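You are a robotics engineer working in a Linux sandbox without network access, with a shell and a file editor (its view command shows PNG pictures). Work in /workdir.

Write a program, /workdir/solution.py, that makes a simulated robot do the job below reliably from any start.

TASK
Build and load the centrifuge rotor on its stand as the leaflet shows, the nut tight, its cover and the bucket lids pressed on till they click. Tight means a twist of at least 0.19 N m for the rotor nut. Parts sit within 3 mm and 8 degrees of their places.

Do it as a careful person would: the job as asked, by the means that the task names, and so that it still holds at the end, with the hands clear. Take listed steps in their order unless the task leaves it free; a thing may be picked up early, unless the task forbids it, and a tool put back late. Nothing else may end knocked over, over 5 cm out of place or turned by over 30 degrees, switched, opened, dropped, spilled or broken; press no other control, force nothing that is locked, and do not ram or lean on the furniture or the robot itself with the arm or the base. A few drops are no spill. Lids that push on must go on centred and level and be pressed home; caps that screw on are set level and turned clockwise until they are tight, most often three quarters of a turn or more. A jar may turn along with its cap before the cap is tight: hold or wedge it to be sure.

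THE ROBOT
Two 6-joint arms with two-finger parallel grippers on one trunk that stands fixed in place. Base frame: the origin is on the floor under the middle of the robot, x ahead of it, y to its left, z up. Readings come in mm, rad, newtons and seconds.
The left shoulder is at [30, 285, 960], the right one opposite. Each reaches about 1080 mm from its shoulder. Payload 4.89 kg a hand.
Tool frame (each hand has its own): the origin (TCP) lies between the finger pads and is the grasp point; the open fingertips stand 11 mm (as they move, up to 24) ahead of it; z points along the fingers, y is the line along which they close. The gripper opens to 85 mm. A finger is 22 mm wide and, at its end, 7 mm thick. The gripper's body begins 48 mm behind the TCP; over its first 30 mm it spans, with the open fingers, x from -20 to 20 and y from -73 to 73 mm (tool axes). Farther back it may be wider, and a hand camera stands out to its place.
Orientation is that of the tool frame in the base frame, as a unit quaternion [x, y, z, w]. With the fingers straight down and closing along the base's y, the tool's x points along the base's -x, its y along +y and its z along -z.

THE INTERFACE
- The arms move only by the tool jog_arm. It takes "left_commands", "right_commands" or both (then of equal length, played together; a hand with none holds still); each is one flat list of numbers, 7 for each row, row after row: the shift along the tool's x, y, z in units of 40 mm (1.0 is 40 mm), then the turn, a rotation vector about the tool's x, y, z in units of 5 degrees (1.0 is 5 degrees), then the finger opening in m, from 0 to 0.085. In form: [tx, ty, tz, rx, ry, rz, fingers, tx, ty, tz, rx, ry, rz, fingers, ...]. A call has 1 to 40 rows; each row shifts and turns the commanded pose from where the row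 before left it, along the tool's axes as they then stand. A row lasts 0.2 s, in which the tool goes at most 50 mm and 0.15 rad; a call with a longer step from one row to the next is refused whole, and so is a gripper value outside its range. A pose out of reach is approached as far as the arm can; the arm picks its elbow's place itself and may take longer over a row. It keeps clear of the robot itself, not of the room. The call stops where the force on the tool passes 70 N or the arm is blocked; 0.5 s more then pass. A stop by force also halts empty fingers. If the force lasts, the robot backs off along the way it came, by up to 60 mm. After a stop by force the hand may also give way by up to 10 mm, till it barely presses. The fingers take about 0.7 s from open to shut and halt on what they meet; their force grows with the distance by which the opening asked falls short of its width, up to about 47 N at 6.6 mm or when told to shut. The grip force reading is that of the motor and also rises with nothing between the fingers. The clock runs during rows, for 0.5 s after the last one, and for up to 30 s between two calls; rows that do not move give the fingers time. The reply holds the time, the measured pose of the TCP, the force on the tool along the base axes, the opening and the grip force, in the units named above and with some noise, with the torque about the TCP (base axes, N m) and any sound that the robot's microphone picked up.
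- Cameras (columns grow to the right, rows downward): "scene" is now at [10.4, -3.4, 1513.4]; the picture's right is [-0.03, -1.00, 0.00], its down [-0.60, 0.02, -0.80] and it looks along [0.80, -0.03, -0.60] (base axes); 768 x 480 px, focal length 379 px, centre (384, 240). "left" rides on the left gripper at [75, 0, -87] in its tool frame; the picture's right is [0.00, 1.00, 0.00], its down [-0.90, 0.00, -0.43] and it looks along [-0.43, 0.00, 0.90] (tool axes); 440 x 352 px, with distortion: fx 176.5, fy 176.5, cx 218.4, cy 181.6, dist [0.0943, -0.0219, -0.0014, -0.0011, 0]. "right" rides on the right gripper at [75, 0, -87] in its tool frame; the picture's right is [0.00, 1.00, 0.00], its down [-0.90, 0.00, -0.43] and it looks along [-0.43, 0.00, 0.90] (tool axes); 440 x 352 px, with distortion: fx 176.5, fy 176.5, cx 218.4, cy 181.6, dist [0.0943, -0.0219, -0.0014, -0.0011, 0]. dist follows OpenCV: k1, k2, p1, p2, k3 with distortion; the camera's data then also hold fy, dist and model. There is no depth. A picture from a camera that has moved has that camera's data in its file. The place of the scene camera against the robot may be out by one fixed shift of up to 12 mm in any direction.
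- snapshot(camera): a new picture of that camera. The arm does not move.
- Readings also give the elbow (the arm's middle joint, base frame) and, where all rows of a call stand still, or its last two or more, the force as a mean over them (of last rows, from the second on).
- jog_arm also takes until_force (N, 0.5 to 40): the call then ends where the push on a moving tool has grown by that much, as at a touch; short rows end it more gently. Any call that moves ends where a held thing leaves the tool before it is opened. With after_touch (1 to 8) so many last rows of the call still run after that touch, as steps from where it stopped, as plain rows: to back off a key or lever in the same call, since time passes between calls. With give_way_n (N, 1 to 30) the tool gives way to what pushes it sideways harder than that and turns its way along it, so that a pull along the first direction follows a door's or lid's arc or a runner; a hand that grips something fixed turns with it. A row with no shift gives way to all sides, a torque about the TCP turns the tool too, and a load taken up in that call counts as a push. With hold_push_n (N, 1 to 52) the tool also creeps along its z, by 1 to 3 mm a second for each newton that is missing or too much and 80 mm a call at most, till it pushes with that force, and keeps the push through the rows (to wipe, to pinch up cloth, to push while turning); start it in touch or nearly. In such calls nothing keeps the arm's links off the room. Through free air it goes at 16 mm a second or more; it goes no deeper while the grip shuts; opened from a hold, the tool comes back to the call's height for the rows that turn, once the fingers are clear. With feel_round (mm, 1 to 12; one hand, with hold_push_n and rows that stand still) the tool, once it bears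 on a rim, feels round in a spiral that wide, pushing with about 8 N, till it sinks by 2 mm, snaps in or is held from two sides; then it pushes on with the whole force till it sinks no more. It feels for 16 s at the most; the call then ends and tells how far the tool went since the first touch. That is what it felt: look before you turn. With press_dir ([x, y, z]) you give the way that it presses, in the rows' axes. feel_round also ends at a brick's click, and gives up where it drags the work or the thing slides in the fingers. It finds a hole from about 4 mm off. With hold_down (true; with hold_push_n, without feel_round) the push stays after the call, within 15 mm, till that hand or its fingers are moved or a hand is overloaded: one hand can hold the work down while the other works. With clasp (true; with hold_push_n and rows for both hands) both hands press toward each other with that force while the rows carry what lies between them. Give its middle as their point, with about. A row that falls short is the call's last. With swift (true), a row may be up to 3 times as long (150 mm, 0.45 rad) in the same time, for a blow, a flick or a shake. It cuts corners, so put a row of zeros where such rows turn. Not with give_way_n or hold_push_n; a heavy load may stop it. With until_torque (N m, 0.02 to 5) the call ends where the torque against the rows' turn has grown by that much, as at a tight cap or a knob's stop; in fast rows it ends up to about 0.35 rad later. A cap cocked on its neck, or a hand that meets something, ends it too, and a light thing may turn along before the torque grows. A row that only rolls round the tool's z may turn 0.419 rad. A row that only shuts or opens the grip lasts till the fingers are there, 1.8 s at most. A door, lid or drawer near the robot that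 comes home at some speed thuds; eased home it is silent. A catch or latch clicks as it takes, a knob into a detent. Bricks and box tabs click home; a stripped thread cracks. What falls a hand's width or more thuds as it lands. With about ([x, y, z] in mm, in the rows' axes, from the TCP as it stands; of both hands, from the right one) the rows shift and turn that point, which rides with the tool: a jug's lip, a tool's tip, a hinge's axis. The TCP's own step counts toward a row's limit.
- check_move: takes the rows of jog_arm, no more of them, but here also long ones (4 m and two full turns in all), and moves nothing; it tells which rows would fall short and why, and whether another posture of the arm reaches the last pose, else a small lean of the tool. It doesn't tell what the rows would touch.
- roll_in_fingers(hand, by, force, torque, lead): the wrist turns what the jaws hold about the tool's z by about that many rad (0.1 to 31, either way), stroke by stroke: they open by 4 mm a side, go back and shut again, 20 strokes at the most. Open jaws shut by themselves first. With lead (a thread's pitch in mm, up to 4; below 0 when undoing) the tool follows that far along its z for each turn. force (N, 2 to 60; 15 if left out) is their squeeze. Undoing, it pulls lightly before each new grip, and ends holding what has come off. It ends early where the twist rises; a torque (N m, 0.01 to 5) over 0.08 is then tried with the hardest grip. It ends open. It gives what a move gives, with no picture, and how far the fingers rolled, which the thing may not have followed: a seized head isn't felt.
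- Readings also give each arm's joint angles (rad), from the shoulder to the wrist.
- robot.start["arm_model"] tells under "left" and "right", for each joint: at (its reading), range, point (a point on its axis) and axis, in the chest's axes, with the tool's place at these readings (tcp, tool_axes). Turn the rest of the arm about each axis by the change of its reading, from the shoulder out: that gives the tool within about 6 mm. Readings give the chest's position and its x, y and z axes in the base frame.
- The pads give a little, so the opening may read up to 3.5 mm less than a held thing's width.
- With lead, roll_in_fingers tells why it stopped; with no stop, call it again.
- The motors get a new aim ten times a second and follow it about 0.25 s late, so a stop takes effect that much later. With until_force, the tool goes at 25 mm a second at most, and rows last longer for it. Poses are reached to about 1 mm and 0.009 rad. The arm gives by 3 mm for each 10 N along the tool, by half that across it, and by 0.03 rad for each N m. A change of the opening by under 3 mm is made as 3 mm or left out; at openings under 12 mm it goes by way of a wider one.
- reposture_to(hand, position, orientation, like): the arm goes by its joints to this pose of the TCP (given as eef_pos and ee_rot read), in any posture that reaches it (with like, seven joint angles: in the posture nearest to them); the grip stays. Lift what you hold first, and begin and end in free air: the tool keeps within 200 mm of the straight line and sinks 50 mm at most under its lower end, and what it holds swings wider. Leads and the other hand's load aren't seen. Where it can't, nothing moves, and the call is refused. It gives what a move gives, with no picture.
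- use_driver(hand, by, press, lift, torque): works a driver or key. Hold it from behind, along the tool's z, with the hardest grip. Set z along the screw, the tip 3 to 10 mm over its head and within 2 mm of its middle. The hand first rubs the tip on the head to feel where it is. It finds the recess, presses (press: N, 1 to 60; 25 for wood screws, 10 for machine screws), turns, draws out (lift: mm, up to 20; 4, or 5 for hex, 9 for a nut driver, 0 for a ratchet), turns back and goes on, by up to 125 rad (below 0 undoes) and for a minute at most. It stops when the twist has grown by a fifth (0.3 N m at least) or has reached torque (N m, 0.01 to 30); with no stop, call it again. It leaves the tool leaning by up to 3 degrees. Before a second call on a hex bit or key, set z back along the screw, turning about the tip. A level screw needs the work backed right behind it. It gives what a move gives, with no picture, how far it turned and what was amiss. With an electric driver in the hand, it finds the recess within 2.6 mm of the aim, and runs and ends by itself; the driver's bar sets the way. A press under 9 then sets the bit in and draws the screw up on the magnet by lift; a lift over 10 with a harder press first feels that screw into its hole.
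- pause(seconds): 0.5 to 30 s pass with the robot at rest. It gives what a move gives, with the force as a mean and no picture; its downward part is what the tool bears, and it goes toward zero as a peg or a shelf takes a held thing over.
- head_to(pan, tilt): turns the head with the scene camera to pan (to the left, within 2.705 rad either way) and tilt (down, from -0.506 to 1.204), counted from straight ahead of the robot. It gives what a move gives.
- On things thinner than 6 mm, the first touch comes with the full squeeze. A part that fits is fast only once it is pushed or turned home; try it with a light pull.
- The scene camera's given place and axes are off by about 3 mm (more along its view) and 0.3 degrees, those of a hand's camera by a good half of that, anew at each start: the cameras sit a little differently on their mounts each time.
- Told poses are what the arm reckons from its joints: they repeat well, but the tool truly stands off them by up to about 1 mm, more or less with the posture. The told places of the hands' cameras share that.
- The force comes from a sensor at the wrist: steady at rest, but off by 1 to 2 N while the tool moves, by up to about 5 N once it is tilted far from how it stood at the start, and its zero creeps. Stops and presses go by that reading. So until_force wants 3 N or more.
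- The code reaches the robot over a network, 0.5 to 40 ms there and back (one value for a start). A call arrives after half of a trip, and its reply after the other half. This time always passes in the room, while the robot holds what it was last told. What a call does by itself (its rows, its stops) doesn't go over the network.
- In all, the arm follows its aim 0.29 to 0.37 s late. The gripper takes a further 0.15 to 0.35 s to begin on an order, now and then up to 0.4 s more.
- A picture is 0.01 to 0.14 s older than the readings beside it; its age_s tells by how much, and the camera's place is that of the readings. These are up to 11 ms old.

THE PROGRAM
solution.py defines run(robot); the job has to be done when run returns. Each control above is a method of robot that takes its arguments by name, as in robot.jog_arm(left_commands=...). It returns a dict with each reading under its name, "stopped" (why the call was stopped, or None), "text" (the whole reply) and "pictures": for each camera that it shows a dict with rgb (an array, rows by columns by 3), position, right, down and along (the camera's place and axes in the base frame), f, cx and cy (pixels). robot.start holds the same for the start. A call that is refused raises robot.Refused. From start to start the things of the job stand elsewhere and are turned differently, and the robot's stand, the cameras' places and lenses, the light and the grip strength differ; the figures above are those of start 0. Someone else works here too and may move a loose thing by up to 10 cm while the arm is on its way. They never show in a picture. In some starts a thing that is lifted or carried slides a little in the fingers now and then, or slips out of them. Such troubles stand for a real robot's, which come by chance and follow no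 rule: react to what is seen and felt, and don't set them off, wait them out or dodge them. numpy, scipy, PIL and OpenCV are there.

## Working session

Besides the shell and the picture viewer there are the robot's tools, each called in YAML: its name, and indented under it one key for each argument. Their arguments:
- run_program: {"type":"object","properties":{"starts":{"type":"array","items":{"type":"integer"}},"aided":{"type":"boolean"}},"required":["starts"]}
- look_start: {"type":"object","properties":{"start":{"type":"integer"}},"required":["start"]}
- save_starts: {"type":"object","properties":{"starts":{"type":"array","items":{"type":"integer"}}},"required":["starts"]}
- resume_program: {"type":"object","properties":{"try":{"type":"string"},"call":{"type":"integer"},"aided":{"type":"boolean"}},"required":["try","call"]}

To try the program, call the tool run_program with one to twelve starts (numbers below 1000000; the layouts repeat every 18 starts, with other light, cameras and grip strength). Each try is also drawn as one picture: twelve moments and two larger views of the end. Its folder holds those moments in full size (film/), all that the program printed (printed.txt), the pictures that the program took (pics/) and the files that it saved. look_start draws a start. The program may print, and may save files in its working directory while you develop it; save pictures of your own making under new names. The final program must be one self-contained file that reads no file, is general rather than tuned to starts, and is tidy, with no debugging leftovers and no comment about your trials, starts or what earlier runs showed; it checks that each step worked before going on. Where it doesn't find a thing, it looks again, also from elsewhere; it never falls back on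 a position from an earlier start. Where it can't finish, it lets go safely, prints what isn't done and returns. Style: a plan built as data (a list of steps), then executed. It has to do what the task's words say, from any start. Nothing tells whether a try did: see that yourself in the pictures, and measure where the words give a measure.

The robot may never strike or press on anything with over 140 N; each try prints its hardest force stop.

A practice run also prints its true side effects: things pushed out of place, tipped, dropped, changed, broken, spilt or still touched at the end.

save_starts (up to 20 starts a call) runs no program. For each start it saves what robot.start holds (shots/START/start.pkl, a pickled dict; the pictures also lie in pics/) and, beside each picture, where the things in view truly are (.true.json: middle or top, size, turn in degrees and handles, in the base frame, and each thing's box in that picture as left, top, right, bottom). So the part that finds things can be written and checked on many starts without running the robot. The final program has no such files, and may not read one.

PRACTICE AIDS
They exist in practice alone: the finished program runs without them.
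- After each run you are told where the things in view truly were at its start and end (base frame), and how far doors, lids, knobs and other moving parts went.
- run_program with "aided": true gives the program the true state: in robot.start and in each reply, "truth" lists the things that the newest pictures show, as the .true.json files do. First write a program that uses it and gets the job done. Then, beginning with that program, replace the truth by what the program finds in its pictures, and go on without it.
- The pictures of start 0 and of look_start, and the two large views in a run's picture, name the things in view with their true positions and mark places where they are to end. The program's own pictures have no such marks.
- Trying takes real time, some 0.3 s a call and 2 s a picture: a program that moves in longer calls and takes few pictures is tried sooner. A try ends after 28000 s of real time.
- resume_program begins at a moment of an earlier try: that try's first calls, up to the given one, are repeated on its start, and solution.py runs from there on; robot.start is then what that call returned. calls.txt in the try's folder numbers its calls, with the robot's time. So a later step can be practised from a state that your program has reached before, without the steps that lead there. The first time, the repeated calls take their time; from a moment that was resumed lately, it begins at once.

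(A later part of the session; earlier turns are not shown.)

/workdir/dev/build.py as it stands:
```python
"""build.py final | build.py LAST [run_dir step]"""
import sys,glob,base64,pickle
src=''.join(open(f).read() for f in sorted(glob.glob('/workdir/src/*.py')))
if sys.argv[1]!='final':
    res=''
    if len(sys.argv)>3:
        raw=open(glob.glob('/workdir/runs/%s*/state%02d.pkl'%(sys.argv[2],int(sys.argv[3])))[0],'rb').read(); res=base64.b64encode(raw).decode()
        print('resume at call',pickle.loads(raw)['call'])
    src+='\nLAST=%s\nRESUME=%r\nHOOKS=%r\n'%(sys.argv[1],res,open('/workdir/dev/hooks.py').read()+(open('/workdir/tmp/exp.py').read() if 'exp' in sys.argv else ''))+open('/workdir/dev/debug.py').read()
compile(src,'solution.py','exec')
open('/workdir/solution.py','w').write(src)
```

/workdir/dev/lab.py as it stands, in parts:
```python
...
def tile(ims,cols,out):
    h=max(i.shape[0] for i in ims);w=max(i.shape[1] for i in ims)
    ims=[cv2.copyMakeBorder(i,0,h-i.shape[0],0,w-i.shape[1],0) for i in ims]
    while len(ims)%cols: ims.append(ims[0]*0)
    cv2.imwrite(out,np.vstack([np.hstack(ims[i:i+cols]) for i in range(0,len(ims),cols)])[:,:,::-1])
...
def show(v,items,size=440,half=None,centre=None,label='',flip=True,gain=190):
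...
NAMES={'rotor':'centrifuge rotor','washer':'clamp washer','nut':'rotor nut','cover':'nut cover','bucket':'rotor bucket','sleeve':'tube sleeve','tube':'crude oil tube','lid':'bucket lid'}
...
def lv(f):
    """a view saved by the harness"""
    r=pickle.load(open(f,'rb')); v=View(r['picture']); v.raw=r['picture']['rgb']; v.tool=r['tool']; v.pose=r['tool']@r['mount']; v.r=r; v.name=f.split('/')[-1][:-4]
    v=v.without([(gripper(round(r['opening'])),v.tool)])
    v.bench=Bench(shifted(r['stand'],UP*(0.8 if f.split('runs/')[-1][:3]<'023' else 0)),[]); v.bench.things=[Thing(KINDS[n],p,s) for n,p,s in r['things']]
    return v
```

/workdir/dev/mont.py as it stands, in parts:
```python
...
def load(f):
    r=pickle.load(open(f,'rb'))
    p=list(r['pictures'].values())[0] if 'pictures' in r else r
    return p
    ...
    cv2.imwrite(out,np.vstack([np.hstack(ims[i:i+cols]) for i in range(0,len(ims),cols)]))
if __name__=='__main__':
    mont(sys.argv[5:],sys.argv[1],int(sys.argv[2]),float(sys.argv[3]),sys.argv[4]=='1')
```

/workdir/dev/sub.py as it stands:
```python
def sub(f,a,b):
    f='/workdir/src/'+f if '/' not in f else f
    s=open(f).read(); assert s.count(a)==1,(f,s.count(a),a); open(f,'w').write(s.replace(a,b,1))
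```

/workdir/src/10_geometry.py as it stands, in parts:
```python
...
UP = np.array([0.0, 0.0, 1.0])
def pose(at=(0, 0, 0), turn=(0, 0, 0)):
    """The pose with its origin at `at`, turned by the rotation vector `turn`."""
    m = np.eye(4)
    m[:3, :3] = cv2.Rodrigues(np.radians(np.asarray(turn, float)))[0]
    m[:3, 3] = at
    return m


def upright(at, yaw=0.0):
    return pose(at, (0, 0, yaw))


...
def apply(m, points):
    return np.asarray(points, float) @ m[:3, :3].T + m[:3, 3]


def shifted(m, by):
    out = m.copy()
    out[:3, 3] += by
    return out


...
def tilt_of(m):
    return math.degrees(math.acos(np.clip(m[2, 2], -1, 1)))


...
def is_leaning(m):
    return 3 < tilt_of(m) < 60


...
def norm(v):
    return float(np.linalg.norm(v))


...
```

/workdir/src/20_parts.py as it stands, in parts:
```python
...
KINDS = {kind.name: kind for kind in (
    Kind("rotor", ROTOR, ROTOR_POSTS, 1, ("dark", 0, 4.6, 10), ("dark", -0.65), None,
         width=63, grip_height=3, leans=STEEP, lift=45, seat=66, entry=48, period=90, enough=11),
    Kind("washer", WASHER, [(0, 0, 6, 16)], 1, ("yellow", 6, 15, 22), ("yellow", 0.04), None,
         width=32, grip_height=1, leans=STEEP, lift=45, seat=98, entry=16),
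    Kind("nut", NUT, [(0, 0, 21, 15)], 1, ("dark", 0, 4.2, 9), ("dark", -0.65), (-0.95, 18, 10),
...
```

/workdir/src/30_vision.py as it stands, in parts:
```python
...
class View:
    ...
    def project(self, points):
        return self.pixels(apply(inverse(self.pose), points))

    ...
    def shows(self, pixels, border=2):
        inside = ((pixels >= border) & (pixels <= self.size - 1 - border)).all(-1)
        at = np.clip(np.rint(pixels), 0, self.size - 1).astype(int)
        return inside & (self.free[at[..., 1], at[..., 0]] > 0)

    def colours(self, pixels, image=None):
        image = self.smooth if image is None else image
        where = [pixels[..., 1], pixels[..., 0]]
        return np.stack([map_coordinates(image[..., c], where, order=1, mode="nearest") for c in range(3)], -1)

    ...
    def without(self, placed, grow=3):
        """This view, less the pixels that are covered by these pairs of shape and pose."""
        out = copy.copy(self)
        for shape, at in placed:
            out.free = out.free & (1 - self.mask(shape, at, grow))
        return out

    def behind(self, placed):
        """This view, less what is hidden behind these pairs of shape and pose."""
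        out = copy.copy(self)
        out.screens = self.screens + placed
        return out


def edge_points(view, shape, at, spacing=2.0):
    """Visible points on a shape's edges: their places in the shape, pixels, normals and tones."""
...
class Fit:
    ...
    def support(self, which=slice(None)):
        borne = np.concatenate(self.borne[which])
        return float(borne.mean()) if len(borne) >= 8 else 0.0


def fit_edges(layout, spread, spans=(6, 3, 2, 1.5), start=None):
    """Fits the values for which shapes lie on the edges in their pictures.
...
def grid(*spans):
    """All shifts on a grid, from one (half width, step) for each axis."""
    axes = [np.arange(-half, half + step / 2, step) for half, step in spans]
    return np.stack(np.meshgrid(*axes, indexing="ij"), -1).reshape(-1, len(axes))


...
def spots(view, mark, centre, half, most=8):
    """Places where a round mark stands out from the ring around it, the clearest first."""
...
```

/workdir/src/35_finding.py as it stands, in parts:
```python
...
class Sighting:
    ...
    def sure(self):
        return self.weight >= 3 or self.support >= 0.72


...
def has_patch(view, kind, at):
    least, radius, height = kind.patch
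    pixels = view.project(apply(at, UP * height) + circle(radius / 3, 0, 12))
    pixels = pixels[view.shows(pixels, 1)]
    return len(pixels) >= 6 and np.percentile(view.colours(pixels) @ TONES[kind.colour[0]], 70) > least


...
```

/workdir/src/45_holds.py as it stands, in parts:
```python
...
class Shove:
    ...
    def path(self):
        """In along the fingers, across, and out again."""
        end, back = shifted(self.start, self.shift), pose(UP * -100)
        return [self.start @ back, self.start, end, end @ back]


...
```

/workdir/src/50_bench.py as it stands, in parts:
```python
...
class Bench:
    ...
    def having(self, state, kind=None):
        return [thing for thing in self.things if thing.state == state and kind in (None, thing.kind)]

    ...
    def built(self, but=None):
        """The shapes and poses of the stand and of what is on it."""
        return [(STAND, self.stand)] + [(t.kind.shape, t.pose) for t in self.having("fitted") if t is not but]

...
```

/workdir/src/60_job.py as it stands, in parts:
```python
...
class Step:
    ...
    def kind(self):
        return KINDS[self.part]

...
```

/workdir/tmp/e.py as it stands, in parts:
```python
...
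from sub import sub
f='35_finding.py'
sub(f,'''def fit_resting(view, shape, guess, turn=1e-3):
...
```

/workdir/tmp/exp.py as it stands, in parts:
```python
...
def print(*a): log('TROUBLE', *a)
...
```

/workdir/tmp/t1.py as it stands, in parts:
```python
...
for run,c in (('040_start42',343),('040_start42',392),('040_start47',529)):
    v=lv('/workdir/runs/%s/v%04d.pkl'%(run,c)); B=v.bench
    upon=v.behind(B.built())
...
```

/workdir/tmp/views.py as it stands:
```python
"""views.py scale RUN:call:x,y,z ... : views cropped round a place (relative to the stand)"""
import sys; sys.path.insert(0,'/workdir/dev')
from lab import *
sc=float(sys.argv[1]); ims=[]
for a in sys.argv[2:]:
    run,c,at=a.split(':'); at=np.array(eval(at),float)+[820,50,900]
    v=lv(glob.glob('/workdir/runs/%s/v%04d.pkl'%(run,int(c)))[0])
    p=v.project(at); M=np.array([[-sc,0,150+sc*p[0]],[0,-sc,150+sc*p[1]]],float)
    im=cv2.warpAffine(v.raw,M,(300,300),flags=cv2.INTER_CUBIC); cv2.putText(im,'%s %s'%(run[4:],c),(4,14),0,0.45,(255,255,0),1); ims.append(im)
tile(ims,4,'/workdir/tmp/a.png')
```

```bash
cd /workdir && cat > tmp/t6.py <<'E'
import sys; sys.path.insert(0,'/workdir/dev')
from lab import *
L=[x for x in pickle.load(open('/workdir/tmp/fallen.pkl','rb')) if x[2][2]>965 and x[0].split('runs/')[1][:3]>='023']
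G={}
for f,n,c,t,y in L: G.setdefault((f.split('/')[3],n,tuple((np.array(c)-[820,50,900]).round(-1).astype(int).tolist()),round(t,-1)),[]).append((int(f[-8:-4]),c,t,y))
for k,v in G.items(): print(k,len(v),v[0][0],v[-1][0],np.array(v[0][1])-[820,50,900],v[0][2:])
E
python3 tmp/t6.py; awk -F'[][ ]' '$2>=247 && $2<=330' runs/040_start46/log.txt | grep -v 'jog_arm . [0-9]* {} .*| *$\|  look \|seen \[\]' | cut -c1-250 | head -30
```

```text
('027_start13', 'crude oil tube', (0, -30, 100), 90) 93 817 1093 [ -4. -32. 102.] (90, -82.0)
('027_start5', 'clamp washer', (0, 0, 100), 180) 152 83 568 [  0.   0. 101.] (180, 37.0)
('029_start15', 'clamp washer', (0, 0, 100), 180) 34 139 429 [  0.   0. 101.] (179, 130.0)
('030_start21', 'clamp washer', (0, 0, 100), 180) 142 75 485 [  0.  -1. 101.] (180, -130.0)
('030_start23', 'tube sleeve', (-10, -40, 120), 30) 17 244 286 [-14. -37. 115.] (33, -28.0)
('036_start23', 'tube sleeve', (-10, -40, 120), 30) 4 232 240 [-14. -37. 115.] (33, -28.0)
('037_start23', 'tube sleeve', (-10, -40, 120), 30) 3 232 237 [-14. -37. 115.] (33, -28.0)
('040_start41', 'rotor bucket', (10, 70, 100), 70) 1 680 680 [ 11.  68. 105.] (66, -85.0)
('040_start41', 'rotor bucket', (10, 70, 100), 60) 4 682 690 [ 10.  67. 105.] (63, -85.0)
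('040_start41', 'tube sleeve', (30, 30, 100), 90) 19 969 1017 [ 26.  29. 105.] (89, -132.0)
('040_start41', 'tube sleeve', (20, 20, 100), 90) 136 1034 1387 [ 25.  22. 105.] (90, -124.0)
('040_start46', 'rotor bucket', (-60, 10, 110), 70) 1 250 250 [-65.  13. 106.] (69, 34.0)
('040_start46', 'rotor bucket', (-70, 10, 110), 60) 49 252 374 [-66.  12. 106.] (64, 35.0)
[247 707s] DROPPED bucket R 20 [-66.16   1.83 188.51]
[247 707s] TROUBLE bucket for fork 2: it has slipped out of the fingers
[248 708s]     pause l 0 {'seconds': 1} [ 450.2  450.6 1247.7] F [-0.4 -0.3 -0.7] T [ 0.04 -0.09  0.01] o 0.00 | 
[250 712s] LANDED bucket [-65.0, 13.0, 106.0] 69 34.00
[250 712s]  sight [-0.29 -0.33 -0.28] sup 0.03 rotor [-0.6] ('bucket', array([-65.87,   1.  ,  22.01]), 'true-est [ 0.1  11.75 45.79] dyaw 34.8 tilt 69')
[252 716s] LANDED bucket [-66.0, 12.0, 106.0] 64 35.00
[252 716s]  seen [('sleeve', [764.1, -107.0], 0, 0.99, 7.3, '[-0.11 -1.05  0.61] dyaw 0.0 tilt 0'), ('sleeve', [834.6, -131.2], 0, 1.0, 7.1, '[ 0.43 -0.79  0.57] dyaw 0.0 tilt 0'), ('tube', [927.5, 222.9], 0, 1.0, 4.5, '[-0.54 -0.86 -0.04] dyaw 0.0 t
[254 736s]  seen [('tube', [927.5, 222.9], 0, 1.0, 4.5, '[-0.54 -0.86 -0.04] dyaw 0.0 tilt 0'), ('bucket', [739.5, 161.4], 8, 0.62, 2.3, '[ 80.52 -45.37  19.93] dyaw -89.7 tilt 0')]
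[256 752s]  seen [('lid', [640.2, -306.9], 0, 0.82, 6.9, ''), ('sleeve', [718.9, -322.2], 0, 0.99, 6.0, '[-0.94  1.22  0.45] dyaw 0.0 tilt 0'), ('lid', [681.7, -223.3], 0, 0.79, 5.9, ''), ('sleeve', [764.1, -107.0], 0, 0.99, 7.3, '[-0.11 -1.05  0.61]
[259 772s]  seen [('lid', [666.2, -130.6], 0, 0.77, 6.5, ''), ('sleeve', [764.1, -107.0], 0, 0.99, 7.3, '[-0.11 -1.05  0.61] dyaw 0.0 tilt 0'), ('sleeve', [759.0, -192.4], 0, 0.95, 8.5, '[-0.   -0.55  0.74] dyaw 0.0 tilt 0'), ('bucket', [841.0, 347.1
[262 791s]  seen [('lid', [664.7, -130.9], 0, 0.93, 7.9, ''), ('lid', [639.9, -306.4], 0, 0.9, 7.7, ''), ('lid', [686.8, -413.7], 0, 0.8, 6.4, ''), ('lid', [681.8, -223.0], 0, 0.96, 6.2, ''), ('sleeve', [764.1, -107.0], 0, 0.99, 7.3, '[-0.11 -1.05  0
[264 801s]  seen [('sleeve', [764.5, -107.6], 0, 0.97, 7.0, '[-0.52 -0.39  0.53] dyaw 0.0 tilt 0'), ('sleeve', [834.6, -131.2], 0, 1.0, 7.1, '[ 0.43 -0.79  0.57] dyaw 0.0 tilt 0'), ('sleeve', [759.0, -192.4], 0, 0.95, 8.5, '[-0.   -0.55  0.74] dyaw 0
[267 818s]  seen [('tube', [873.4, 321.2], 0, 1.0, 5.4, '[-0.4  -1.15 -0.45] dyaw 0.0 tilt 0'), ('tube', [900.2, 272.3], 0, 1.0, 5.0, '[-0.21 -1.25 -0.24] dyaw 0.0 tilt 0'), ('tube', [927.5, 223.4], 0, 1.0, 4.4, '[-0.46 -1.39 -0.05] dyaw 0.0 tilt 0')
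[269 832s]  seen [('tube', [900.2, 272.2], 0, 1.0, 5.5, '[-0.2  -1.2  -0.46] dyaw 0.0 tilt 0'), ('tube', [927.4, 223.2], 0, 1.0, 4.5, '[-0.43 -1.16  0.01] dyaw 0.0 tilt 0'), ('sleeve', [834.6, -131.2], 0, 1.0, 7.1, '[ 0.43 -0.79  0.57] dyaw 0.0 tilt 
[269 832s]  SURVEY [('u', [756.0, 102.0], 90, np.float64(0.69), np.float64(1.9)), ('u', [739.0, 161.0], 8, 0.62, 2.3), ('u', [841.0, 347.0], 90, np.float64(0.56), np.float64(1.7)), ('u', [776.0, -21.0], 90, np.float64(0.51), np.float64(1.4)), ('l', [
[269 832s]  choose right bucket at [836. -70. 942.] tilt 13: h101 l13 -> [646. -20. 899.] tilt 0 h30 l0 merit 27.9
[272 859s]  seen [('sleeve', [764.1, -107.3], 0, 0.98, 7.9, '[-0.13 -0.68  1.1 ] dyaw 0.0 tilt 0'), ('sleeve', [835.0, -131.9], 0, 1.0, 7.1, '[ 0.02 -0.13  0.78] dyaw 0.0 tilt 0')]
[272 859s] TROUBLE bucket for fork 2: the bucket is not where it was
[274 866s]  seen [('sleeve', [764.3, -107.0], 0, 1.0, 7.4, '[-0.3  -1.04  0.56] dyaw 0.0 tilt 0'), ('sleeve', [835.0, -131.9], 0, 1.0, 7.1, '[ 0.02 -0.13  0.78] dyaw 0.0 tilt 0'), ('tube', [927.4, 223.2], 0, 1.0, 4.5, '[-0.43 -1.16  0.01] dyaw 0.0 ti
[276 886s]  seen [('tube', [927.4, 223.2], 0, 1.0, 4.5, '[-0.43 -1.16  0.01] dyaw 0.0 tilt 0'), ('bucket', [739.5, 160.8], 9, 0.65, 2.3, '[ 80.46 -44.8   19.89] dyaw -28.3 tilt 0')]
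[278 901s]  seen [('lid', [640.4, -306.3], 0, 0.9, 8.1, ''), ('sleeve', [718.9, -321.9], 0, 1.0, 6.2, '[-0.93  0.92  0.47] dyaw 0.0 tilt 0'), ('sleeve', [764.3, -107.0], 0, 1.0, 7.4, '[-0.3  -1.04  0.56] dyaw 0.0 tilt 0'), ('lid', [681.8, -223.0], 0,
[281 921s]  seen [('lid', [664.7, -130.9], 0, 0.93, 7.9, ''), ('sleeve', [764.3, -107.0], 0, 1.0, 7.4, '[-0.3  -1.04  0.56] dyaw 0.0 tilt 0'), ('sleeve', [759.0, -192.4], 0, 0.95, 8.5, '[-0.   -0.55  0.74] dyaw 0.0 tilt 0'), ('sleeve', [835.0, -131.9
[284 938s]  seen [('lid', [664.6, -130.6], 0, 0.95, 8.1, ''), ('lid', [639.9, -306.0], 0, 0.92, 7.9, ''), ('lid', [686.6, -413.4], 0, 0.78, 6.1, ''), ('sleeve', [718.3, -320.7], 0, 1.0, 5.5, '[-0.3  -0.28  0.36] dyaw 0.0 tilt 0'), ('sleeve', [764.3, 
[287 957s]  seen [('tube', [900.1, 272.3], 0, 0.97, 5.2, '[-0.14 -1.28 -0.39] dyaw 0.0 tilt 0'), ('tube', [927.4, 223.3], 0, 1.0, 4.5, '[-0.38 -1.31  0.01] dyaw 0.0 tilt 0'), ('sleeve', [835.0, -131.9], 0, 1.0, 7.1, '[ 0.02 -0.13  0.78] dyaw 0.0 tilt
[290 979s]  seen [('sleeve', [764.0, -107.2], 0, 1.0, 7.3, '[-0.04 -0.81  0.6 ] dyaw 0.0 tilt 0'), ('sleeve', [834.8, -131.9], 0, 1.0, 6.1, '[ 0.22 -0.07  0.41] dyaw 0.0 tilt 0'), ('sleeve', [759.0, -192.4], 0, 0.95, 8.5, '[-0.   -0.55  0.74] dyaw 0.
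[293 997s]  seen [('tube', [873.2, 321.3], 0, 1.0, 5.7, '[-0.17 -1.28 -0.49] dyaw 0.0 tilt 0'), ('tube', [900.2, 272.4], 0, 1.0, 5.0, '[-0.18 -1.36 -0.23] dyaw 0.0 tilt 0'), ('tube', [927.4, 223.6], 0, 1.0, 4.4, '[-0.37 -1.57 -0.05] dyaw 0.0 tilt 0')
[295 1012s]  seen [('tube', [846.4, 370.3], 0, 1.0, 3.8, '[ 0.59 -1.26  0.06] dyaw 0.0 tilt 0'), ('tube', [873.2, 321.3], 0, 1.0, 5.7, '[-0.17 -1.28 -0.49] dyaw 0.0 tilt 0'), ('tube', [900.2, 272.4], 0, 1.0, 5.0, '[-0.18 -1.36 -0.23] dyaw 0.0 tilt 0'
[298 1028s]  seen [('lid', [639.9, -306.0], 0, 0.92, 7.9, ''), ('lid', [664.6, -130.6], 0, 0.95, 8.1, ''), ('sleeve', [718.2, -321.0], 0, 1.0, 5.5, '[-0.23  0.03  0.42] dyaw 0.0 tilt 0'), ('sleeve', [764.0, -107.2], 0, 1.0, 7.3, '[-0.04 -0.81  0.6 ] 
[307 1066s]  seen [('tube', [873.2, 321.3], 0, 1.0, 5.7, '[-0.17 -1.28 -0.49] dyaw 0.0 tilt 0'), ('tube', [847.3, 371.6], 0, 0.81, 3.9, '[-0.33 -2.59 -0.19] dyaw 0.0 tilt 0')]
[310 1078s]  seen [('sleeve', [718.0, -319.9], 0, 0.99, 6.3, '[ 0.01 -1.08  0.44] dyaw 0.0 tilt 0'), ('lid', [686.2, -414.5], 0, 0.75, 5.8, '')]
```

```bash
cd /workdir && python3 tmp/views.py 2.2 040_start46:250:-65,13,106 040_start46:252:-65,13,106 040_start46:254:-65,13,106 040_start46:262:-65,13,106 040_start46:264:-65,13,106 040_start46:267:-65,13,106 040_start41:680:11,68,105 040_start41:682:11,68,105 040_start41:690:11,68,105 040_start41:969:26,29,105 040_start41:1011:26,29,105 040_start40:379:-38,37,112; awk -F'[][ ]' '$2>=677 && $2<=760' runs/040_start41/log.txt | grep -v 'jog_arm . [0-9]* {} .*| *$\|  look \| seen ' | cut -c1-250 | head -20
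```

```text
[677 2581s] DROPPED bucket R 6 [ -0.41  64.89 188.79]
[677 2581s] TROUBLE bucket for fork 1: it has slipped out of the fingers
[678 2582s]     pause l 0 {'seconds': 1} [ 450.8  450.  1251.9] F [-0.1  0.7 -0.8] T [-0.08 -0.02 -0.03] o 85.30 | 
[680 2586s] LANDED bucket [11.0, 68.0, 105.0] 66 -85.00
[680 2586s]  sight [-0.29  0.24 -0.37] sup 0.00 rotor [1.7] ('bucket', array([ 0.29, 65.99, 22.  ]), 'true-est [ 9.88  1.87 44.66] dyaw 5.3 tilt 66')
[682 2589s] LANDED bucket [10.0, 67.0, 105.0] 63 -85.00
[682 2589s]  SURVEY [('l', [971.0, -394.0], 0, 0.98, 6.0), ('l', [859.0, -225.0], 0, 0.83, 7.6), ('l', [822.0, 111.0], 26, 0.72, 1.9), ('u', [831.0, 102.0], 90, np.float64(0.56), np.float64(1.5)), ('u', [767.0, 6.0], 90, np.float64(0.52), np.float64(
[682 2589s]  choose right bucket at [822. 111. 953.] tilt 26: h89 l27 -> [646. 119. 900.] tilt 0 h40 l15 merit 20.5
[685 2622s] TROUBLE bucket for fork 1: the bucket is not where it was
[685 2622s]  choose right bucket at [ 859. -225.  939.] tilt 0: h39 l20 -> [819. 116. 922.] tilt 0 h52 l20 merit 19.2
[688 2636s]  studied loose [ 860. -225.  939.] 0 0.87 true-est [-1.25  0.62  0.09] dyaw -1.3 tilt 0
[688 2636s]  choose right bucket at [ 860. -225.  939.] tilt 0: h39 l20 -> [819. 116. 922.] tilt 0 h52 l20 merit 22.6
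[692 2648s]     jog_arm r 10 {'until_force': 8} [ 859.  -224.7  986.4] F [ 0.5 -0.8  1.3] T [0.06 0.15 0.05] o 61.20 | 
[696 2653s]  grip [ 1.37 -0.22  0.72] tilt 0.4 sup 0.95 166 true-est [-1.24  0.41  0.41] dyaw -1.3 tilt 0
[698 2659s]  grip [ 29.06   0.47 -21.45] tilt 31.3 sup 0.66 185 true-est [-1.29 -1.01  1.44] dyaw -6.1 tilt 31
[698 2659s]  sight [-0.09  0.04 -0.86] sup 0.67 rotor [0.6] None
[700 2661s]  grip [ 29.54   0.39 -22.34] tilt 32.2 sup 0.84 185 true-est [-2.41 -1.96  0.05] dyaw -5.8 tilt 1
[700 2661s]  sight [0.93 0.92 0.  ] sup 0.64 rotor [0.6] None
[702 2669s]     jog_arm r 31 {'until_force': 6} [ 814.7  108.3 1025.6] F [ 0.2 -1.1  2.9] T [-0.15  0.11  0.12] o 44.00 | stopped in row 28 (right hand): the force on the tool changed by as much as was asked
[705 2673s]     jog_arm r 11 {'until_force': 6} [ 815.   107.9 1022.6] F [ 0.5 -1.2  2.5] T [-0.11  0.1   0.16] o 44.00 | stopped in row 8 (right hand): the force on the tool changed by as much as was asked
```

View /workdir/tmp/a.png

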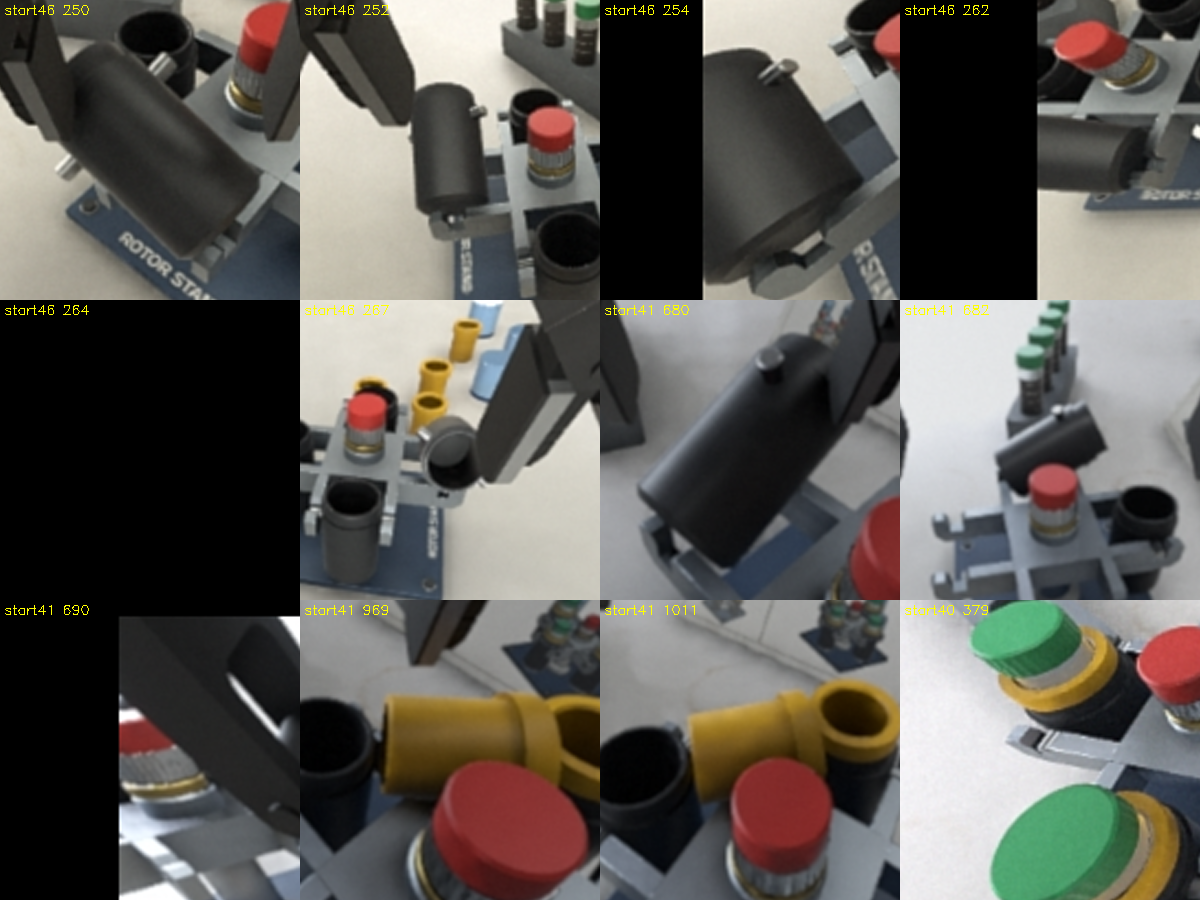

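```bash
cd /workdir && awk -F'[][ ]' '$2>=966 && $2<=1120' runs/040_start41/log.txt | grep -v 'jog_arm . [0-9]* {} .*| *$\|  look \| seen \| grip \| sight ' | sed 's/np.float64//g; s/ T \[[^]]*\]//' | cut -c1-220 | head -44; echo; awk -F'[][ ]' '$2>=333 && $2<=420' runs/040_start40/log.txt | grep -v 'jog_arm . [0-9]* {} .*| *$\|  look \| seen \| grip \| sight ' | sed 's/np.float64//g; s/ T \[[^]]*\]//' | cut -c1-220 | head -24
```

```text
[966 3371s] DROPPED sleeve R 6 [ -4.61  65.49 173.69]
[966 3371s] TROUBLE sleeve for fork 1: it has slipped out of the fingers
[967 3372s]     pause l 0 {'seconds': 1} [ 450.9  452.3 1249.4] F [-0.1  0.2 -0.7] o 56.80 | 
[969 3375s] LANDED sleeve [26.0, 29.0, 105.0] 89 -132.00
[1011 3522s]  studied unsure [ 847.   77. 1007.] 86 0.65 true-est [-0.53  1.8  -1.94] dyaw 0.0 tilt 89
[1014 3538s]  SURVEY [('l', [767.0, -394.0], 0, 0.94, 8.5), ('l', [762.0, -301.0], 0, 0.93, 7.7), ('u', [847.0, 77.0], 86, 0.65, 2.8), ('u', [876.0, -67.0], 9, 0.51, 1.1)] missing True
[1014 3538s]  choose right sleeve at [ 762. -301.  923.] tilt 0: h10 l20 -> [817. 117. 962.] tilt 0 h52 l20 merit 21.9
[1019 3562s]     jog_arm r 10 {'until_force': 8} [ 759.6 -301.2  957. ] F [ 1.7 -0.3  1.8] o 57.30 | 
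[1027 3578s]     jog_arm r 18 {'until_force': 6} [ 816.2  116.  1043.6] F [ 1.2 -0.3  2.1] o 40.50 | stopped in row 13 (right hand): the force on the tool changed by as much as was asked
[1030 3584s]     jog_arm r 12 {'until_force': 6} [ 817.5  116.8 1028.6] F [1.3 0.  2.2] o 40.50 | stopped in row 12 (right hand): the force on the tool changed by as much as was asked
[1031 3585s]  lowered True 10.36
[1034 3588s] LANDED sleeve [25.0, 22.0, 105.0] 90 -124.00
[1034 3588s] LANDED sleeve [-2.0, 67.0, 85.0] 0 -35.00
[1034 3588s]  RESULT sleeve 1 [([818.0, 117.0], [962.0, 1009.0], -35.0, 0)]
[1034 3588s] RECOVERED 9 sleeve 250
[1034 3588s] STEP 10 sleeve 3
[1034 3588s]  choose right sleeve at [ 767. -394.  922.] tilt 0: h-0 l8 -> [824. -16. 962.] tilt 0 h31 l8 merit 29.4
[1038 3599s]     jog_arm r 10 {'until_force': 8} [ 766.7 -394.   955.4] F [ 1.1 -0.3  1.6] o 56.80 | 
[1046 3615s]     jog_arm r 18 {'until_force': 6} [ 821.7  -16.5 1022.4] F [ 0.8 -0.2  1.5] o 40.00 | 
[1047 3616s]  lowered True 4.87
[1050 3619s]  RESULT sleeve 3 [([821.0, -16.0], [962.0, 1009.0], -92.0, 0)]
[1050 3619s] STEP 11 sleeve 2
[1093 3767s]  SURVEY [('l', [911.0, -25.0], 29, 0.6, 1.1)] missing False
[1093 3767s]  choose right sleeve at [911. -25. 928.] tilt 29: h134 l25 -> [755.  48. 962.] tilt 0 h31 l32 merit 12.8
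[1096 3787s] TROUBLE sleeve for fork 2: the sleeve is not where it was

[333 869s] DROPPED lid R 75 [ 36.81 -23.95 190.47]
[333 869s] TROUBLE lid for fork 0: it has slipped out of the fingers
[334 870s]     pause l 0 {'seconds': 1} [ 857.3   26.6 1089.9] F [ 1.  -0.3  0.6] o 0.00 | 
[379 1092s]  studied loose [860.  -6. 940.] 28 0.75 
[379 1092s]  SURVEY [('l', [666.0, -378.0], 0, 0.81, 7.3), ('l', [610.0, -233.0], 0, 0.97, 8.9), ('l', [692.0, -198.0], 0, 0.9, 11.5), ('u', [758.0, 25.0], 18, 0.64, 2.1), ('l', [860.0, -6.0], 28, 0.75, 2.4), ('u', [765.
[379 1092s]  choose right lid at [ 692. -198.  923.] tilt 0: h20 l24 -> [886.  51. 989.] tilt 0 h30 l24 merit 31.4
[380 1124s]     jog_arm r 16 {} [ 691.2 -198.6  993.8] F [-0.2  0.   0.3] o 64.40 | heard: thud
[383 1131s]     jog_arm r 12 {'until_force': 8} [ 690.1 -198.5  942.9] F [-0.2 -1.2 -0.6] o 64.40 | 
[391 1149s]     jog_arm r 24 {'until_force': 6} [ 883.6   50.6 1033.9] F [ 0.3 -0.4  2. ] o 47.10 | stopped in row 24 (right hand): the force on the tool changed by as much as was asked
[392 1150s]  lowered True 1.45
[397 1160s]     jog_arm r 10 {'until_force': 4} [ 884.6   51.5 1064.1] F [ 0.  -0.8  1.5] o 0.00 | stopped in row 10 (right hand): the force on the tool changed by as much as was asked
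[398 1162s]     jog_arm r 10 {'hold_push_n': 15, 'press_dir': [0.39, 0.0, 0.92]} [ 884.9   50.8 1062.6] F [-0.2 -0.3 14.8] o 0.00 | 
[399 1165s]     jog_arm r 10 {'hold_push_n': 30, 'press_dir': [0.4, 0.0, 0.92]} [ 883.4   50.9 1060.9] F [-0.5  0.  31.5] o 0.00 | heard: snap
[400 1168s]     jog_arm r 10 {'hold_push_n': 45, 'press_dir': [0.41, 0.01, 0.91]} [ 883.3   50.7 1060.4] F [-0.4  0.3 45.8] o 0.00 | 
[401 1170s]     jog_arm r 10 {'hold_push_n': 2, 'press_dir': [0.42, 0.01, 0.91]} [ 885.7   51.2 1062.6] F [-0.2 -1.8  2.7] o 0.00 | 
[403 1172s]  RESULT lid 0 []
[403 1172s] RECOVERED 16 lid 330
[403 1172s] STEP 17 lid 1
[403 1172s]  choose right lid at [ 609. -233.  924.] tilt 0: h20 l20 -> [821. 118. 989.] tilt 0 h40 l20 merit 31.8
[407 1203s]     jog_arm r 12 {'until_force': 8} [ 609.  -233.6  943. ] F [ 0.2 -0.4 -0.1] o 63.60 | 
[413 1215s]     pause l 0 {'seconds': 1} [ 450.8  450.3 1249.6] F [1.4 0.4 0.1] o 85.10 | 
[414 1216s] DROPPED lid R 20 [ -2.49  64.25 190.67]
[414 1216s] TROUBLE lid for fork 1: it has slipped out of the fingers
[415 1218s]     pause l 0 {'seconds': 1} [ 450.8  450.3 1249.6] F [1.3 0.5 0.1] o 85.10 | 
```

```bash
cd /workdir && ls runs/040_start40 | grep -E 'v03[3-8]' | tr '\n' ' '; python3 tmp/views.py 2 $(for c in 336 338 340 342 377 379; do [ -f runs/040_start40/v0$c.pkl ] && echo 040_start40:$c:30,-35,112; done) $(for c in 416 417 419 421 423; do [ -f runs/040_start40/v0$c.pkl ] && echo 040_start40:$c:0,50,112; done);  awk -F'[][ ]' '$2>=415' runs/040_start40/log.txt | grep  'SURVEY\|choose\|TROUBLE\|thud\|DROP\|studied' | sed 's/np.float64//g; s/ T \[[^]]*\]//' | cut -c1-250 | head -30
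```

```text
v0330.pkl v0336.pkl v0338.pkl v0340.pkl v0342.pkl v0345.pkl v0347.pkl v0350.pkl v0352.pkl v0355.pkl v0357.pkl v0359.pkl v0362.pkl v0365.pkl v0368.pkl v0371.pkl v0373.pkl v0376.pkl v0379.pkl v0381.pkl v0387.pkl v0389.pkl [417 1221s]  SURVEY [('l', [666.0, -378.0], 0, 0.81, 7.3), ('l', [860.0, -6.0], 28, 0.75, 2.4), ('l', [818.0, 19.0], 11, 1.0, 3.4)] missing False
[417 1221s]  choose right lid at [ 666. -378.  923.] tilt 0: h-0 l20 -> [821. 118. 989.] tilt 0 h40 l20 merit 29.0
[447 1301s] TROUBLE lid for fork 1: it is not seen on its seat
[462 1332s] TROUBLE lid for fork 1: it is not seen on its seat
[477 1364s]  SURVEY [('l', [860.0, -6.0], 28, 0.75, 2.4), ('l', [818.0, 19.0], 11, 1.0, 3.4)] missing False
[477 1364s]  choose None
[479 1382s] TROUBLE lid for fork 3: the lid is not where it was
[479 1382s]  choose right lid at [763. -70. 924.] tilt 0: h30 l8 -> [821. -15. 989.] tilt 0 h38 l8 merit 37.5
[481 1396s] TROUBLE lid for fork 3: the lid is not as it was
[481 1396s]  choose right lid at [763. -71. 924.] tilt 180: h30 l36 -> [ 669. -194.  923.] tilt 90 h-0 l54 merit 26.4
[484 1426s]  studied loose [763. -72. 924.] 180 0.70 
[484 1426s]  choose right lid at [763. -72. 924.] tilt 180: h30 l36 -> [ 669. -194.  923.] tilt 90 h-0 l54 merit 21.6
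[499 1477s] DROPPED lid R low [-148.29 -244.55   41.77]
[499 1477s] TROUBLE lid for fork 3: it has slipped out of the fingers
[504 1491s]  choose right lid at [763. -71. 924.] tilt 180: h29 l42 -> [669. -89. 923.] tilt 90 h-0 l49 merit 25.9
[508 1522s]  studied loose [773. -64. 925.] 0 0.59 
[508 1522s]  choose right lid at [773. -64. 925.] tilt 0: h30 l8 -> [821. -15. 989.] tilt 0 h38 l8 merit 33.6
[508 1522s]  choose SHOVE lid [ -47. -114.   25.] 0 ('right', np.True_, 30, 0, array([ -0., -80.,   0.]))
[515 1574s]  SURVEY [('l', [860.0, -6.0], 28, 0.75, 2.4), ('l', [769.0, -130.0], 180, 0.67, 4.2)] missing False
[515 1574s]  choose right lid at [ 769. -130.  923.] tilt 180: h20 l30 -> [ 669. -299.  923.] tilt 90 h-0 l60 merit 24.6
[521 1613s]  studied loose [ 769. -128.  924.] 0 0.80 
[521 1613s]  choose right lid at [ 769. -128.  924.] tilt 0: h20 l8 -> [821. -15. 989.] tilt 0 h38 l8 merit 35.4
[523 1626s] TROUBLE lid for fork 3: the lid is not as it was
[523 1626s]  choose right lid at [ 769. -129.  924.] tilt 180: h20 l30 -> [ 669. -299.  923.] tilt 90 h-0 l60 merit 25.3
[525 1644s]  studied loose [ 769. -129.  924.] 180 0.86 
[525 1644s]  choose right lid at [ 769. -129.  924.] tilt 180: h20 l30 -> [ 669. -299.  923.] tilt 90 h-0 l60 merit 26.5
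[537 1685s]  choose right lid at [ 645. -299.  923.] tilt 90: h-0 l32 -> [ 645. -299.  899.] tilt 0 h10 l58 merit 27.5
[539 1698s]  studied loose [ 645. -301.  923.] 90 0.82 
[539 1698s]  choose right lid at [ 645. -301.  923.] tilt 90: h1 l32 -> [ 645. -299.  899.] tilt 0 h10 l58 merit 27.7
[551 1733s]  choose right lid at [ 645. -299.  923.] tilt 0: h10 l8 -> [821. -15. 989.] tilt 0 h38 l8 merit 32.7
```

View /workdir/tmp/a.png

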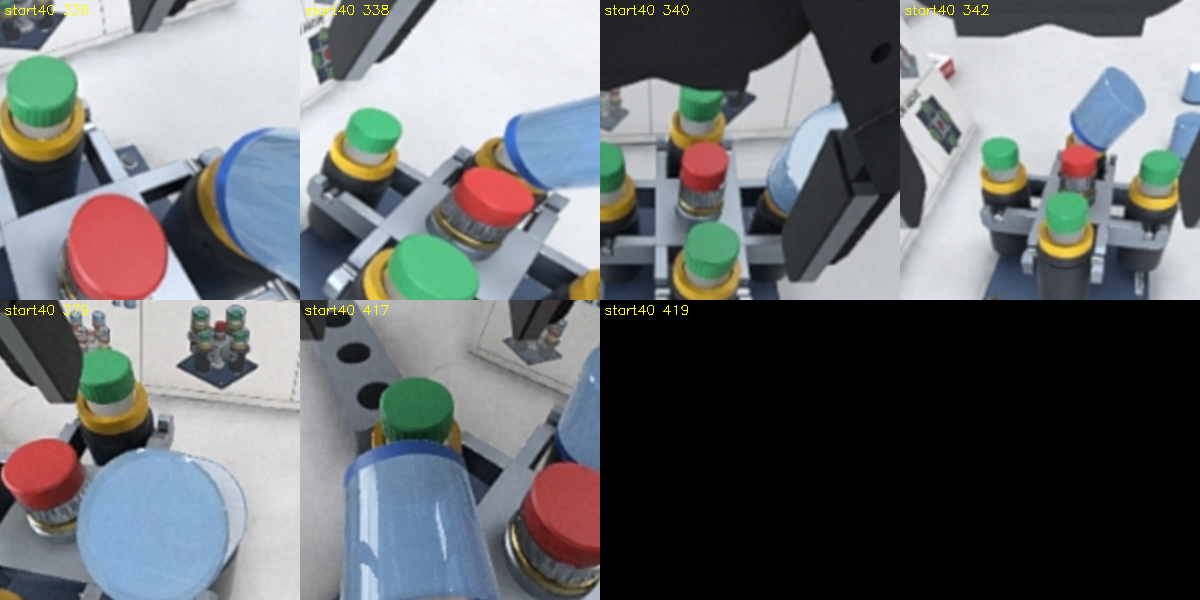

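```bash
cd /workdir && cat > tmp/lodged.py <<'E'
import sys; sys.path.insert(0,'/workdir/dev')
from lab import *
def best_shift2(view, shape, at, shifts, reach=1):
    points, _, normals, tones = edge_points(view, shape, at, 3.0)
    if not len(points):
        return shifts[0] * 0, 0.0
    pixels = view.project(apply(at, points)[None] + shifts[:, None])
    fall = (view.colours(pixels - reach*normals) - view.colours(pixels + reach*normals)) / 2
    strength = np.where(tones.any(-1), (fall * tones).sum(-1), np.linalg.norm(fall, axis=-1) / 1.7)
    scores = (np.tanh(strength / 0.06) * view.shows(pixels)).mean(-1)
    return shifts[np.argmax(scores)], float(scores.max())*min(1,len(points)/30)
def fit_free(view,shape,guess,depth=12,spans=(6,4,3,2,1.5)):
    middle=apply(guess,shape.corners.mean(0))
    def place(v): return pose(middle+v[:3],v[3:])@shifted(guess,-middle)
    fit=fit_edges(lambda v:[(view,view.pose,shape,place(v))],[depth]*3+[10]*3,spans)
    return Sighting(place(fit.values),fit.support(),len(fit.borne[0]))
def find_lodged(view,kind,centre,half,reach=3,top=6,nspots=3):
    _, radius, height = kind.patch
    shifts = grid((15, 3), (15, 3), (0, 1))
    for spot in spots(view, (kind.colour[0], 0, radius, 1.3 * radius), centre, half, nspots):
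        guesses=[upright(spot,yaw)@pose(turn=(0,tilt,0))@pose(UP*-height) for tilt in range(20,161,20) for yaw in range(0,360,20 if 30<tilt<150 else 45)]
        if not has_patch(view,kind,guesses[0]): continue
        tries=sorted(((*best_shift2(view,kind.bare,g,shifts,reach),g) for g in guesses),key=lambda t:-t[1])[:top]
        yield max((fit_free(view,kind.bare,shifted(g,s)) for s,_,g in tries),key=lambda s:s.weight)
def prep(v,kind):
    B=v.bench; tone=kind.colour[0]
    alike=[t for t in B.having('fitted')[1:] if tone in ('dark','blue',t.kind.colour[0])]
    return v.behind(B.built()).without([(t.kind.shape,t.pose) for t in alike])
CASES=[('040_start46','bucket',(250,252,254,262,267,269,276,287)),('040_start41','bucket',(680,682)),('040_start41','sleeve',(969,971,1011)),('040_start40','lid',(336,338,340,342,379,417)),('030_start23','sleeve',(244,246,248)),('027_start13','tube',(817,819,821))]
if __name__=='__main__':
    import time; ims=[]
    for run,name,calls in CASES:
        for c in calls:
            f='/workdir/runs/%s/v%04d.pkl'%(run,c)
            if not glob.glob(f): continue
            v=lv(f); kind=KINDS[name]; w=prep(v,kind); t0=time.time(); st=v.bench.stand[:3,3]
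            S=sorted(find_lodged(w,kind,st+UP*118,125),key=lambda s:-s.weight)
            T=[t for t in v.r['truth'] or [] if t['name']==NAMES[name] and t['centre'][2]>990 and t['tilt']>8]
            print(run,c,name,'%.1fs'%(time.time()-t0),[(np.array(t['centre'])-[820,50,900],t['tilt']) for t in T],[((kind.middle(s.pose)-st).round(),round(tilt_of(s.pose)),round(s.support,2),round(s.weight,1)) for s in S])
            if S: ims.append(show(w,[(kind.bare,S[0].pose)],size=260,label='%s %d %.1f'%(run[4:],c,S[0].weight)))
    tile(ims,6,'/workdir/tmp/a.png')
E
python3 tmp/lodged.py | sed 's/array//g'
```

```text
040_start46 250 bucket 0.0s [(([-65.,  13., 106.]), 69)] []
040_start46 252 bucket 1.3s [(([-66.,  12., 106.]), 64)] [(([-67.,  16., 105.]), 10, 0.57, 2.0), (([ 22., 120., 120.]), 100, 0.55, 1.7)]
040_start46 254 bucket 1.7s [(([-66.,  12., 106.]), 64)] [(([ 30., 140., 112.]), 95, 0.48, 1.3), (([-21., -51., 121.]), 60, 0.29, -0.6)]
040_start46 262 bucket 0.7s [(([-66.,  12., 106.]), 64)] [(([-81., -73., 106.]), 76, 0.42, 0.7)]
040_start46 267 bucket 0.6s [(([-66.,  12., 106.]), 64)] [(([-78.,   9., 109.]), 72, 0.79, 3.3)]
040_start46 269 bucket 0.0s [(([-66.,  12., 106.]), 64)] []
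040_start46 276 bucket 1.7s [(([-66.,  12., 106.]), 64)] [(([ 32., 136., 114.]), 98, 0.49, 1.4), (([-21., -52., 121.]), 61, 0.27, -0.9)]
040_start46 287 bucket 0.0s [(([-66.,  12., 106.]), 64)] []
040_start41 680 bucket 0.0s [(([ 11.,  68., 105.]), 66)] []
040_start41 682 bucket 1.4s [(([ 10.,  67., 105.]), 63)] [(([  5.,  39., 117.]), 63, 0.61, 2.3), (([ -22., -110.,  119.]), 83, 0.39, 0.4)]
040_start41 969 sleeve 0.8s [(([ 26.,  29., 105.]), 89)] [(([  9.,  39., 117.]), 79, 0.38, 0.2)]
040_start41 971 sleeve 0.6s [(([ 26.,  29., 105.]), 89)] [(([ 24.,  28., 107.]), 90, 0.78, 2.9)]
040_start41 1011 sleeve 0.8s [(([ 26.,  29., 105.]), 89)] [(([ 27.,  30., 104.]), 87, 0.76, 3.4)]
040_start40 336 lid 1.9s [] [(([-20., -78., 120.]), 100, 0.47, 1.8)]
040_start40 338 lid 0.0s [] []
040_start40 340 lid 0.0s [] []
040_start40 342 lid 0.8s [] [(([-61., -88., 123.]), 90, 0.51, 1.5)]
040_start40 379 lid 1.7s [] [(([-49., -59., 109.]), 159, 0.37, 0.3)]
040_start40 417 lid 1.9s [] [(([-34.,  42., 115.]), 96, 0.46, 1.9)]
030_start23 244 sleeve 1.4s [(([-14., -37., 115.]), 33)] [(([-20., -27., 128.]), 142, 0.24, -1.5)]
030_start23 246 sleeve 0.6s [(([-14., -37., 115.]), 33)] [(([-14., -35., 113.]), 33, 0.95, 4.7)]
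030_start23 248 sleeve 0.0s [(([-14., -37., 115.]), 33)] []
027_start13 817 tube 0.6s [(([ -4., -32., 102.]), 90)] [(([-27.,  37., 126.]), 96, 0.52, 1.3)]
027_start13 819 tube 0.7s [(([ -4., -32., 102.]), 90)] [(([-85.,  12., 146.]), 127, 0.54, 1.6)]
```

View /workdir/tmp/a.png

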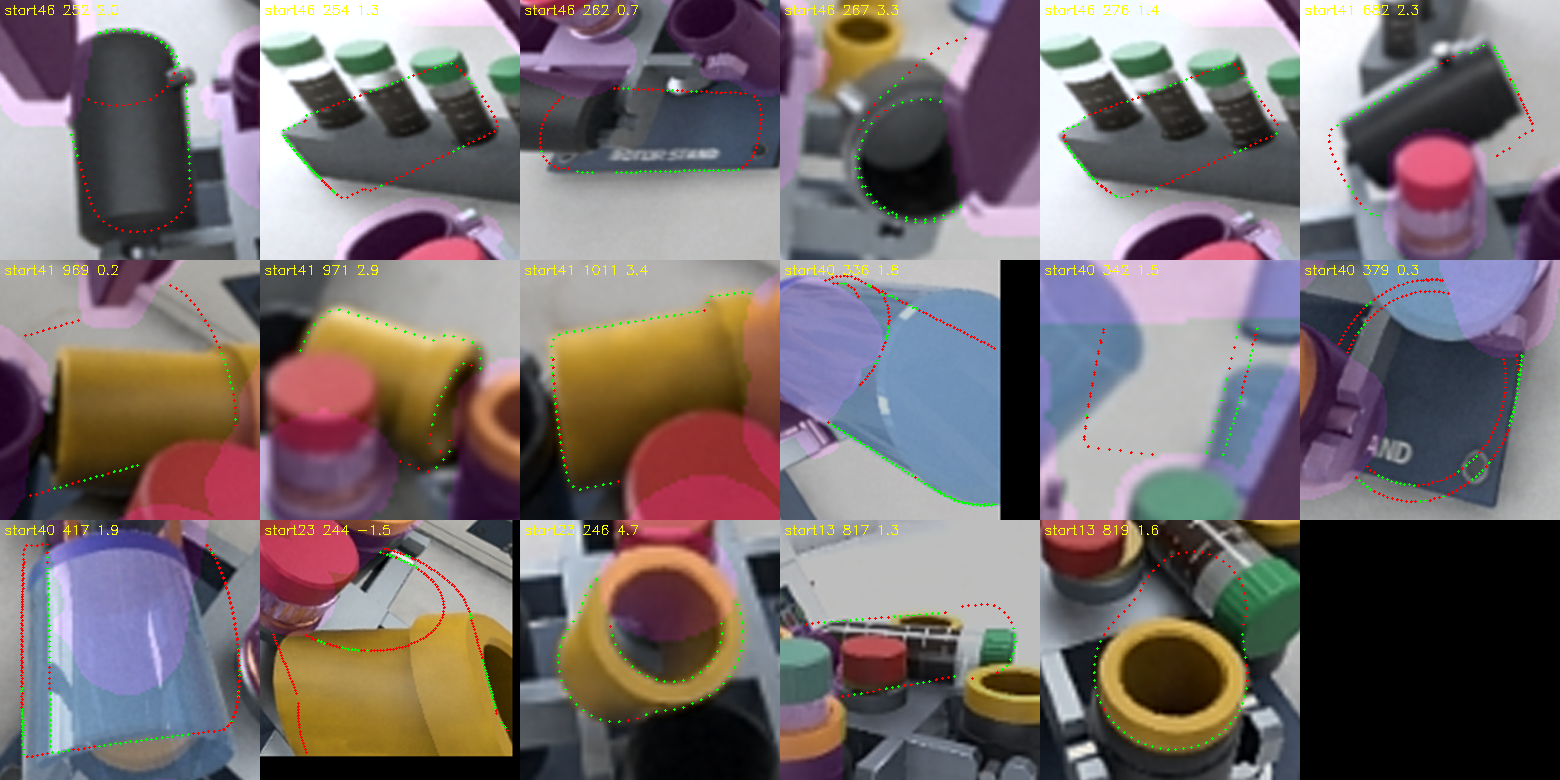

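```bash
cd /workdir && cat > tmp/t7.py <<'E'
import re,glob,numpy as np
R=[]
for f in sorted(glob.glob('/workdir/runs/03[3-8]_*/log.txt')+glob.glob('/workdir/runs/040_*/log.txt')):
    for l in open(f):
        if ' seen [' not in l: continue
        l=re.sub(r'np.float64\(([^)]*)\)',r'\1',l)
        for t in eval(l[l.index('seen [')+5:]):
            n,p,tilt,sup,w,tr=t
            if 3<tilt<60 and n!='lid':
                m=re.match(r'\[([^]]*)\].*tilt (\d+)',tr)
                err=np.linalg.norm([float(x) for x in m[1].split()]) if m else 999
                R.append((f.split('/')[3],n,tilt,sup,w,err<8 and abs(int(m[2])-tilt)<10))
for good in (True,False):
    A=np.array([r[3:5] for r in R if r[5]==good]); print(good,len(A),'w',np.percentile(A[:,1],[5,25,50,75,95,100]).round(1),'sure by weight',(A[:,1]>=3).sum(),'only by support',((A[:,1]<3)&(A[:,0]>=.72)).sum())
print([r[:5] for r in R if r[5] and r[4]<3]); print([r[:5] for r in R if not r[5] and r[4]>=3])
E
python3 tmp/t7.py
```

```text
True 13 w [2.8 3.5 3.9 5.4 6.1 6.9] sure by weight 11 only by support 2
False 27 w [0.8 0.8 1.2 2.2 2.9 2.9] sure by weight 0 only by support 4
[('034_start11', 'tube', 15, 0.88, 2.7), ('035_start11', 'tube', 10, 0.92, 2.9)]
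[]
```

```bash
cd /workdir && python3 - <<'E'
import sys; sys.path.insert(0,'dev')
from sub import sub
sub('35_finding.py','return self.weight >= 3 or self.support >= 0.72','return self.weight >= 3 or self.support >= (0.85 if is_leaning(self.pose) else 0.72)')
E
python3 dev/build.py 20
```

```text
(no output)
```

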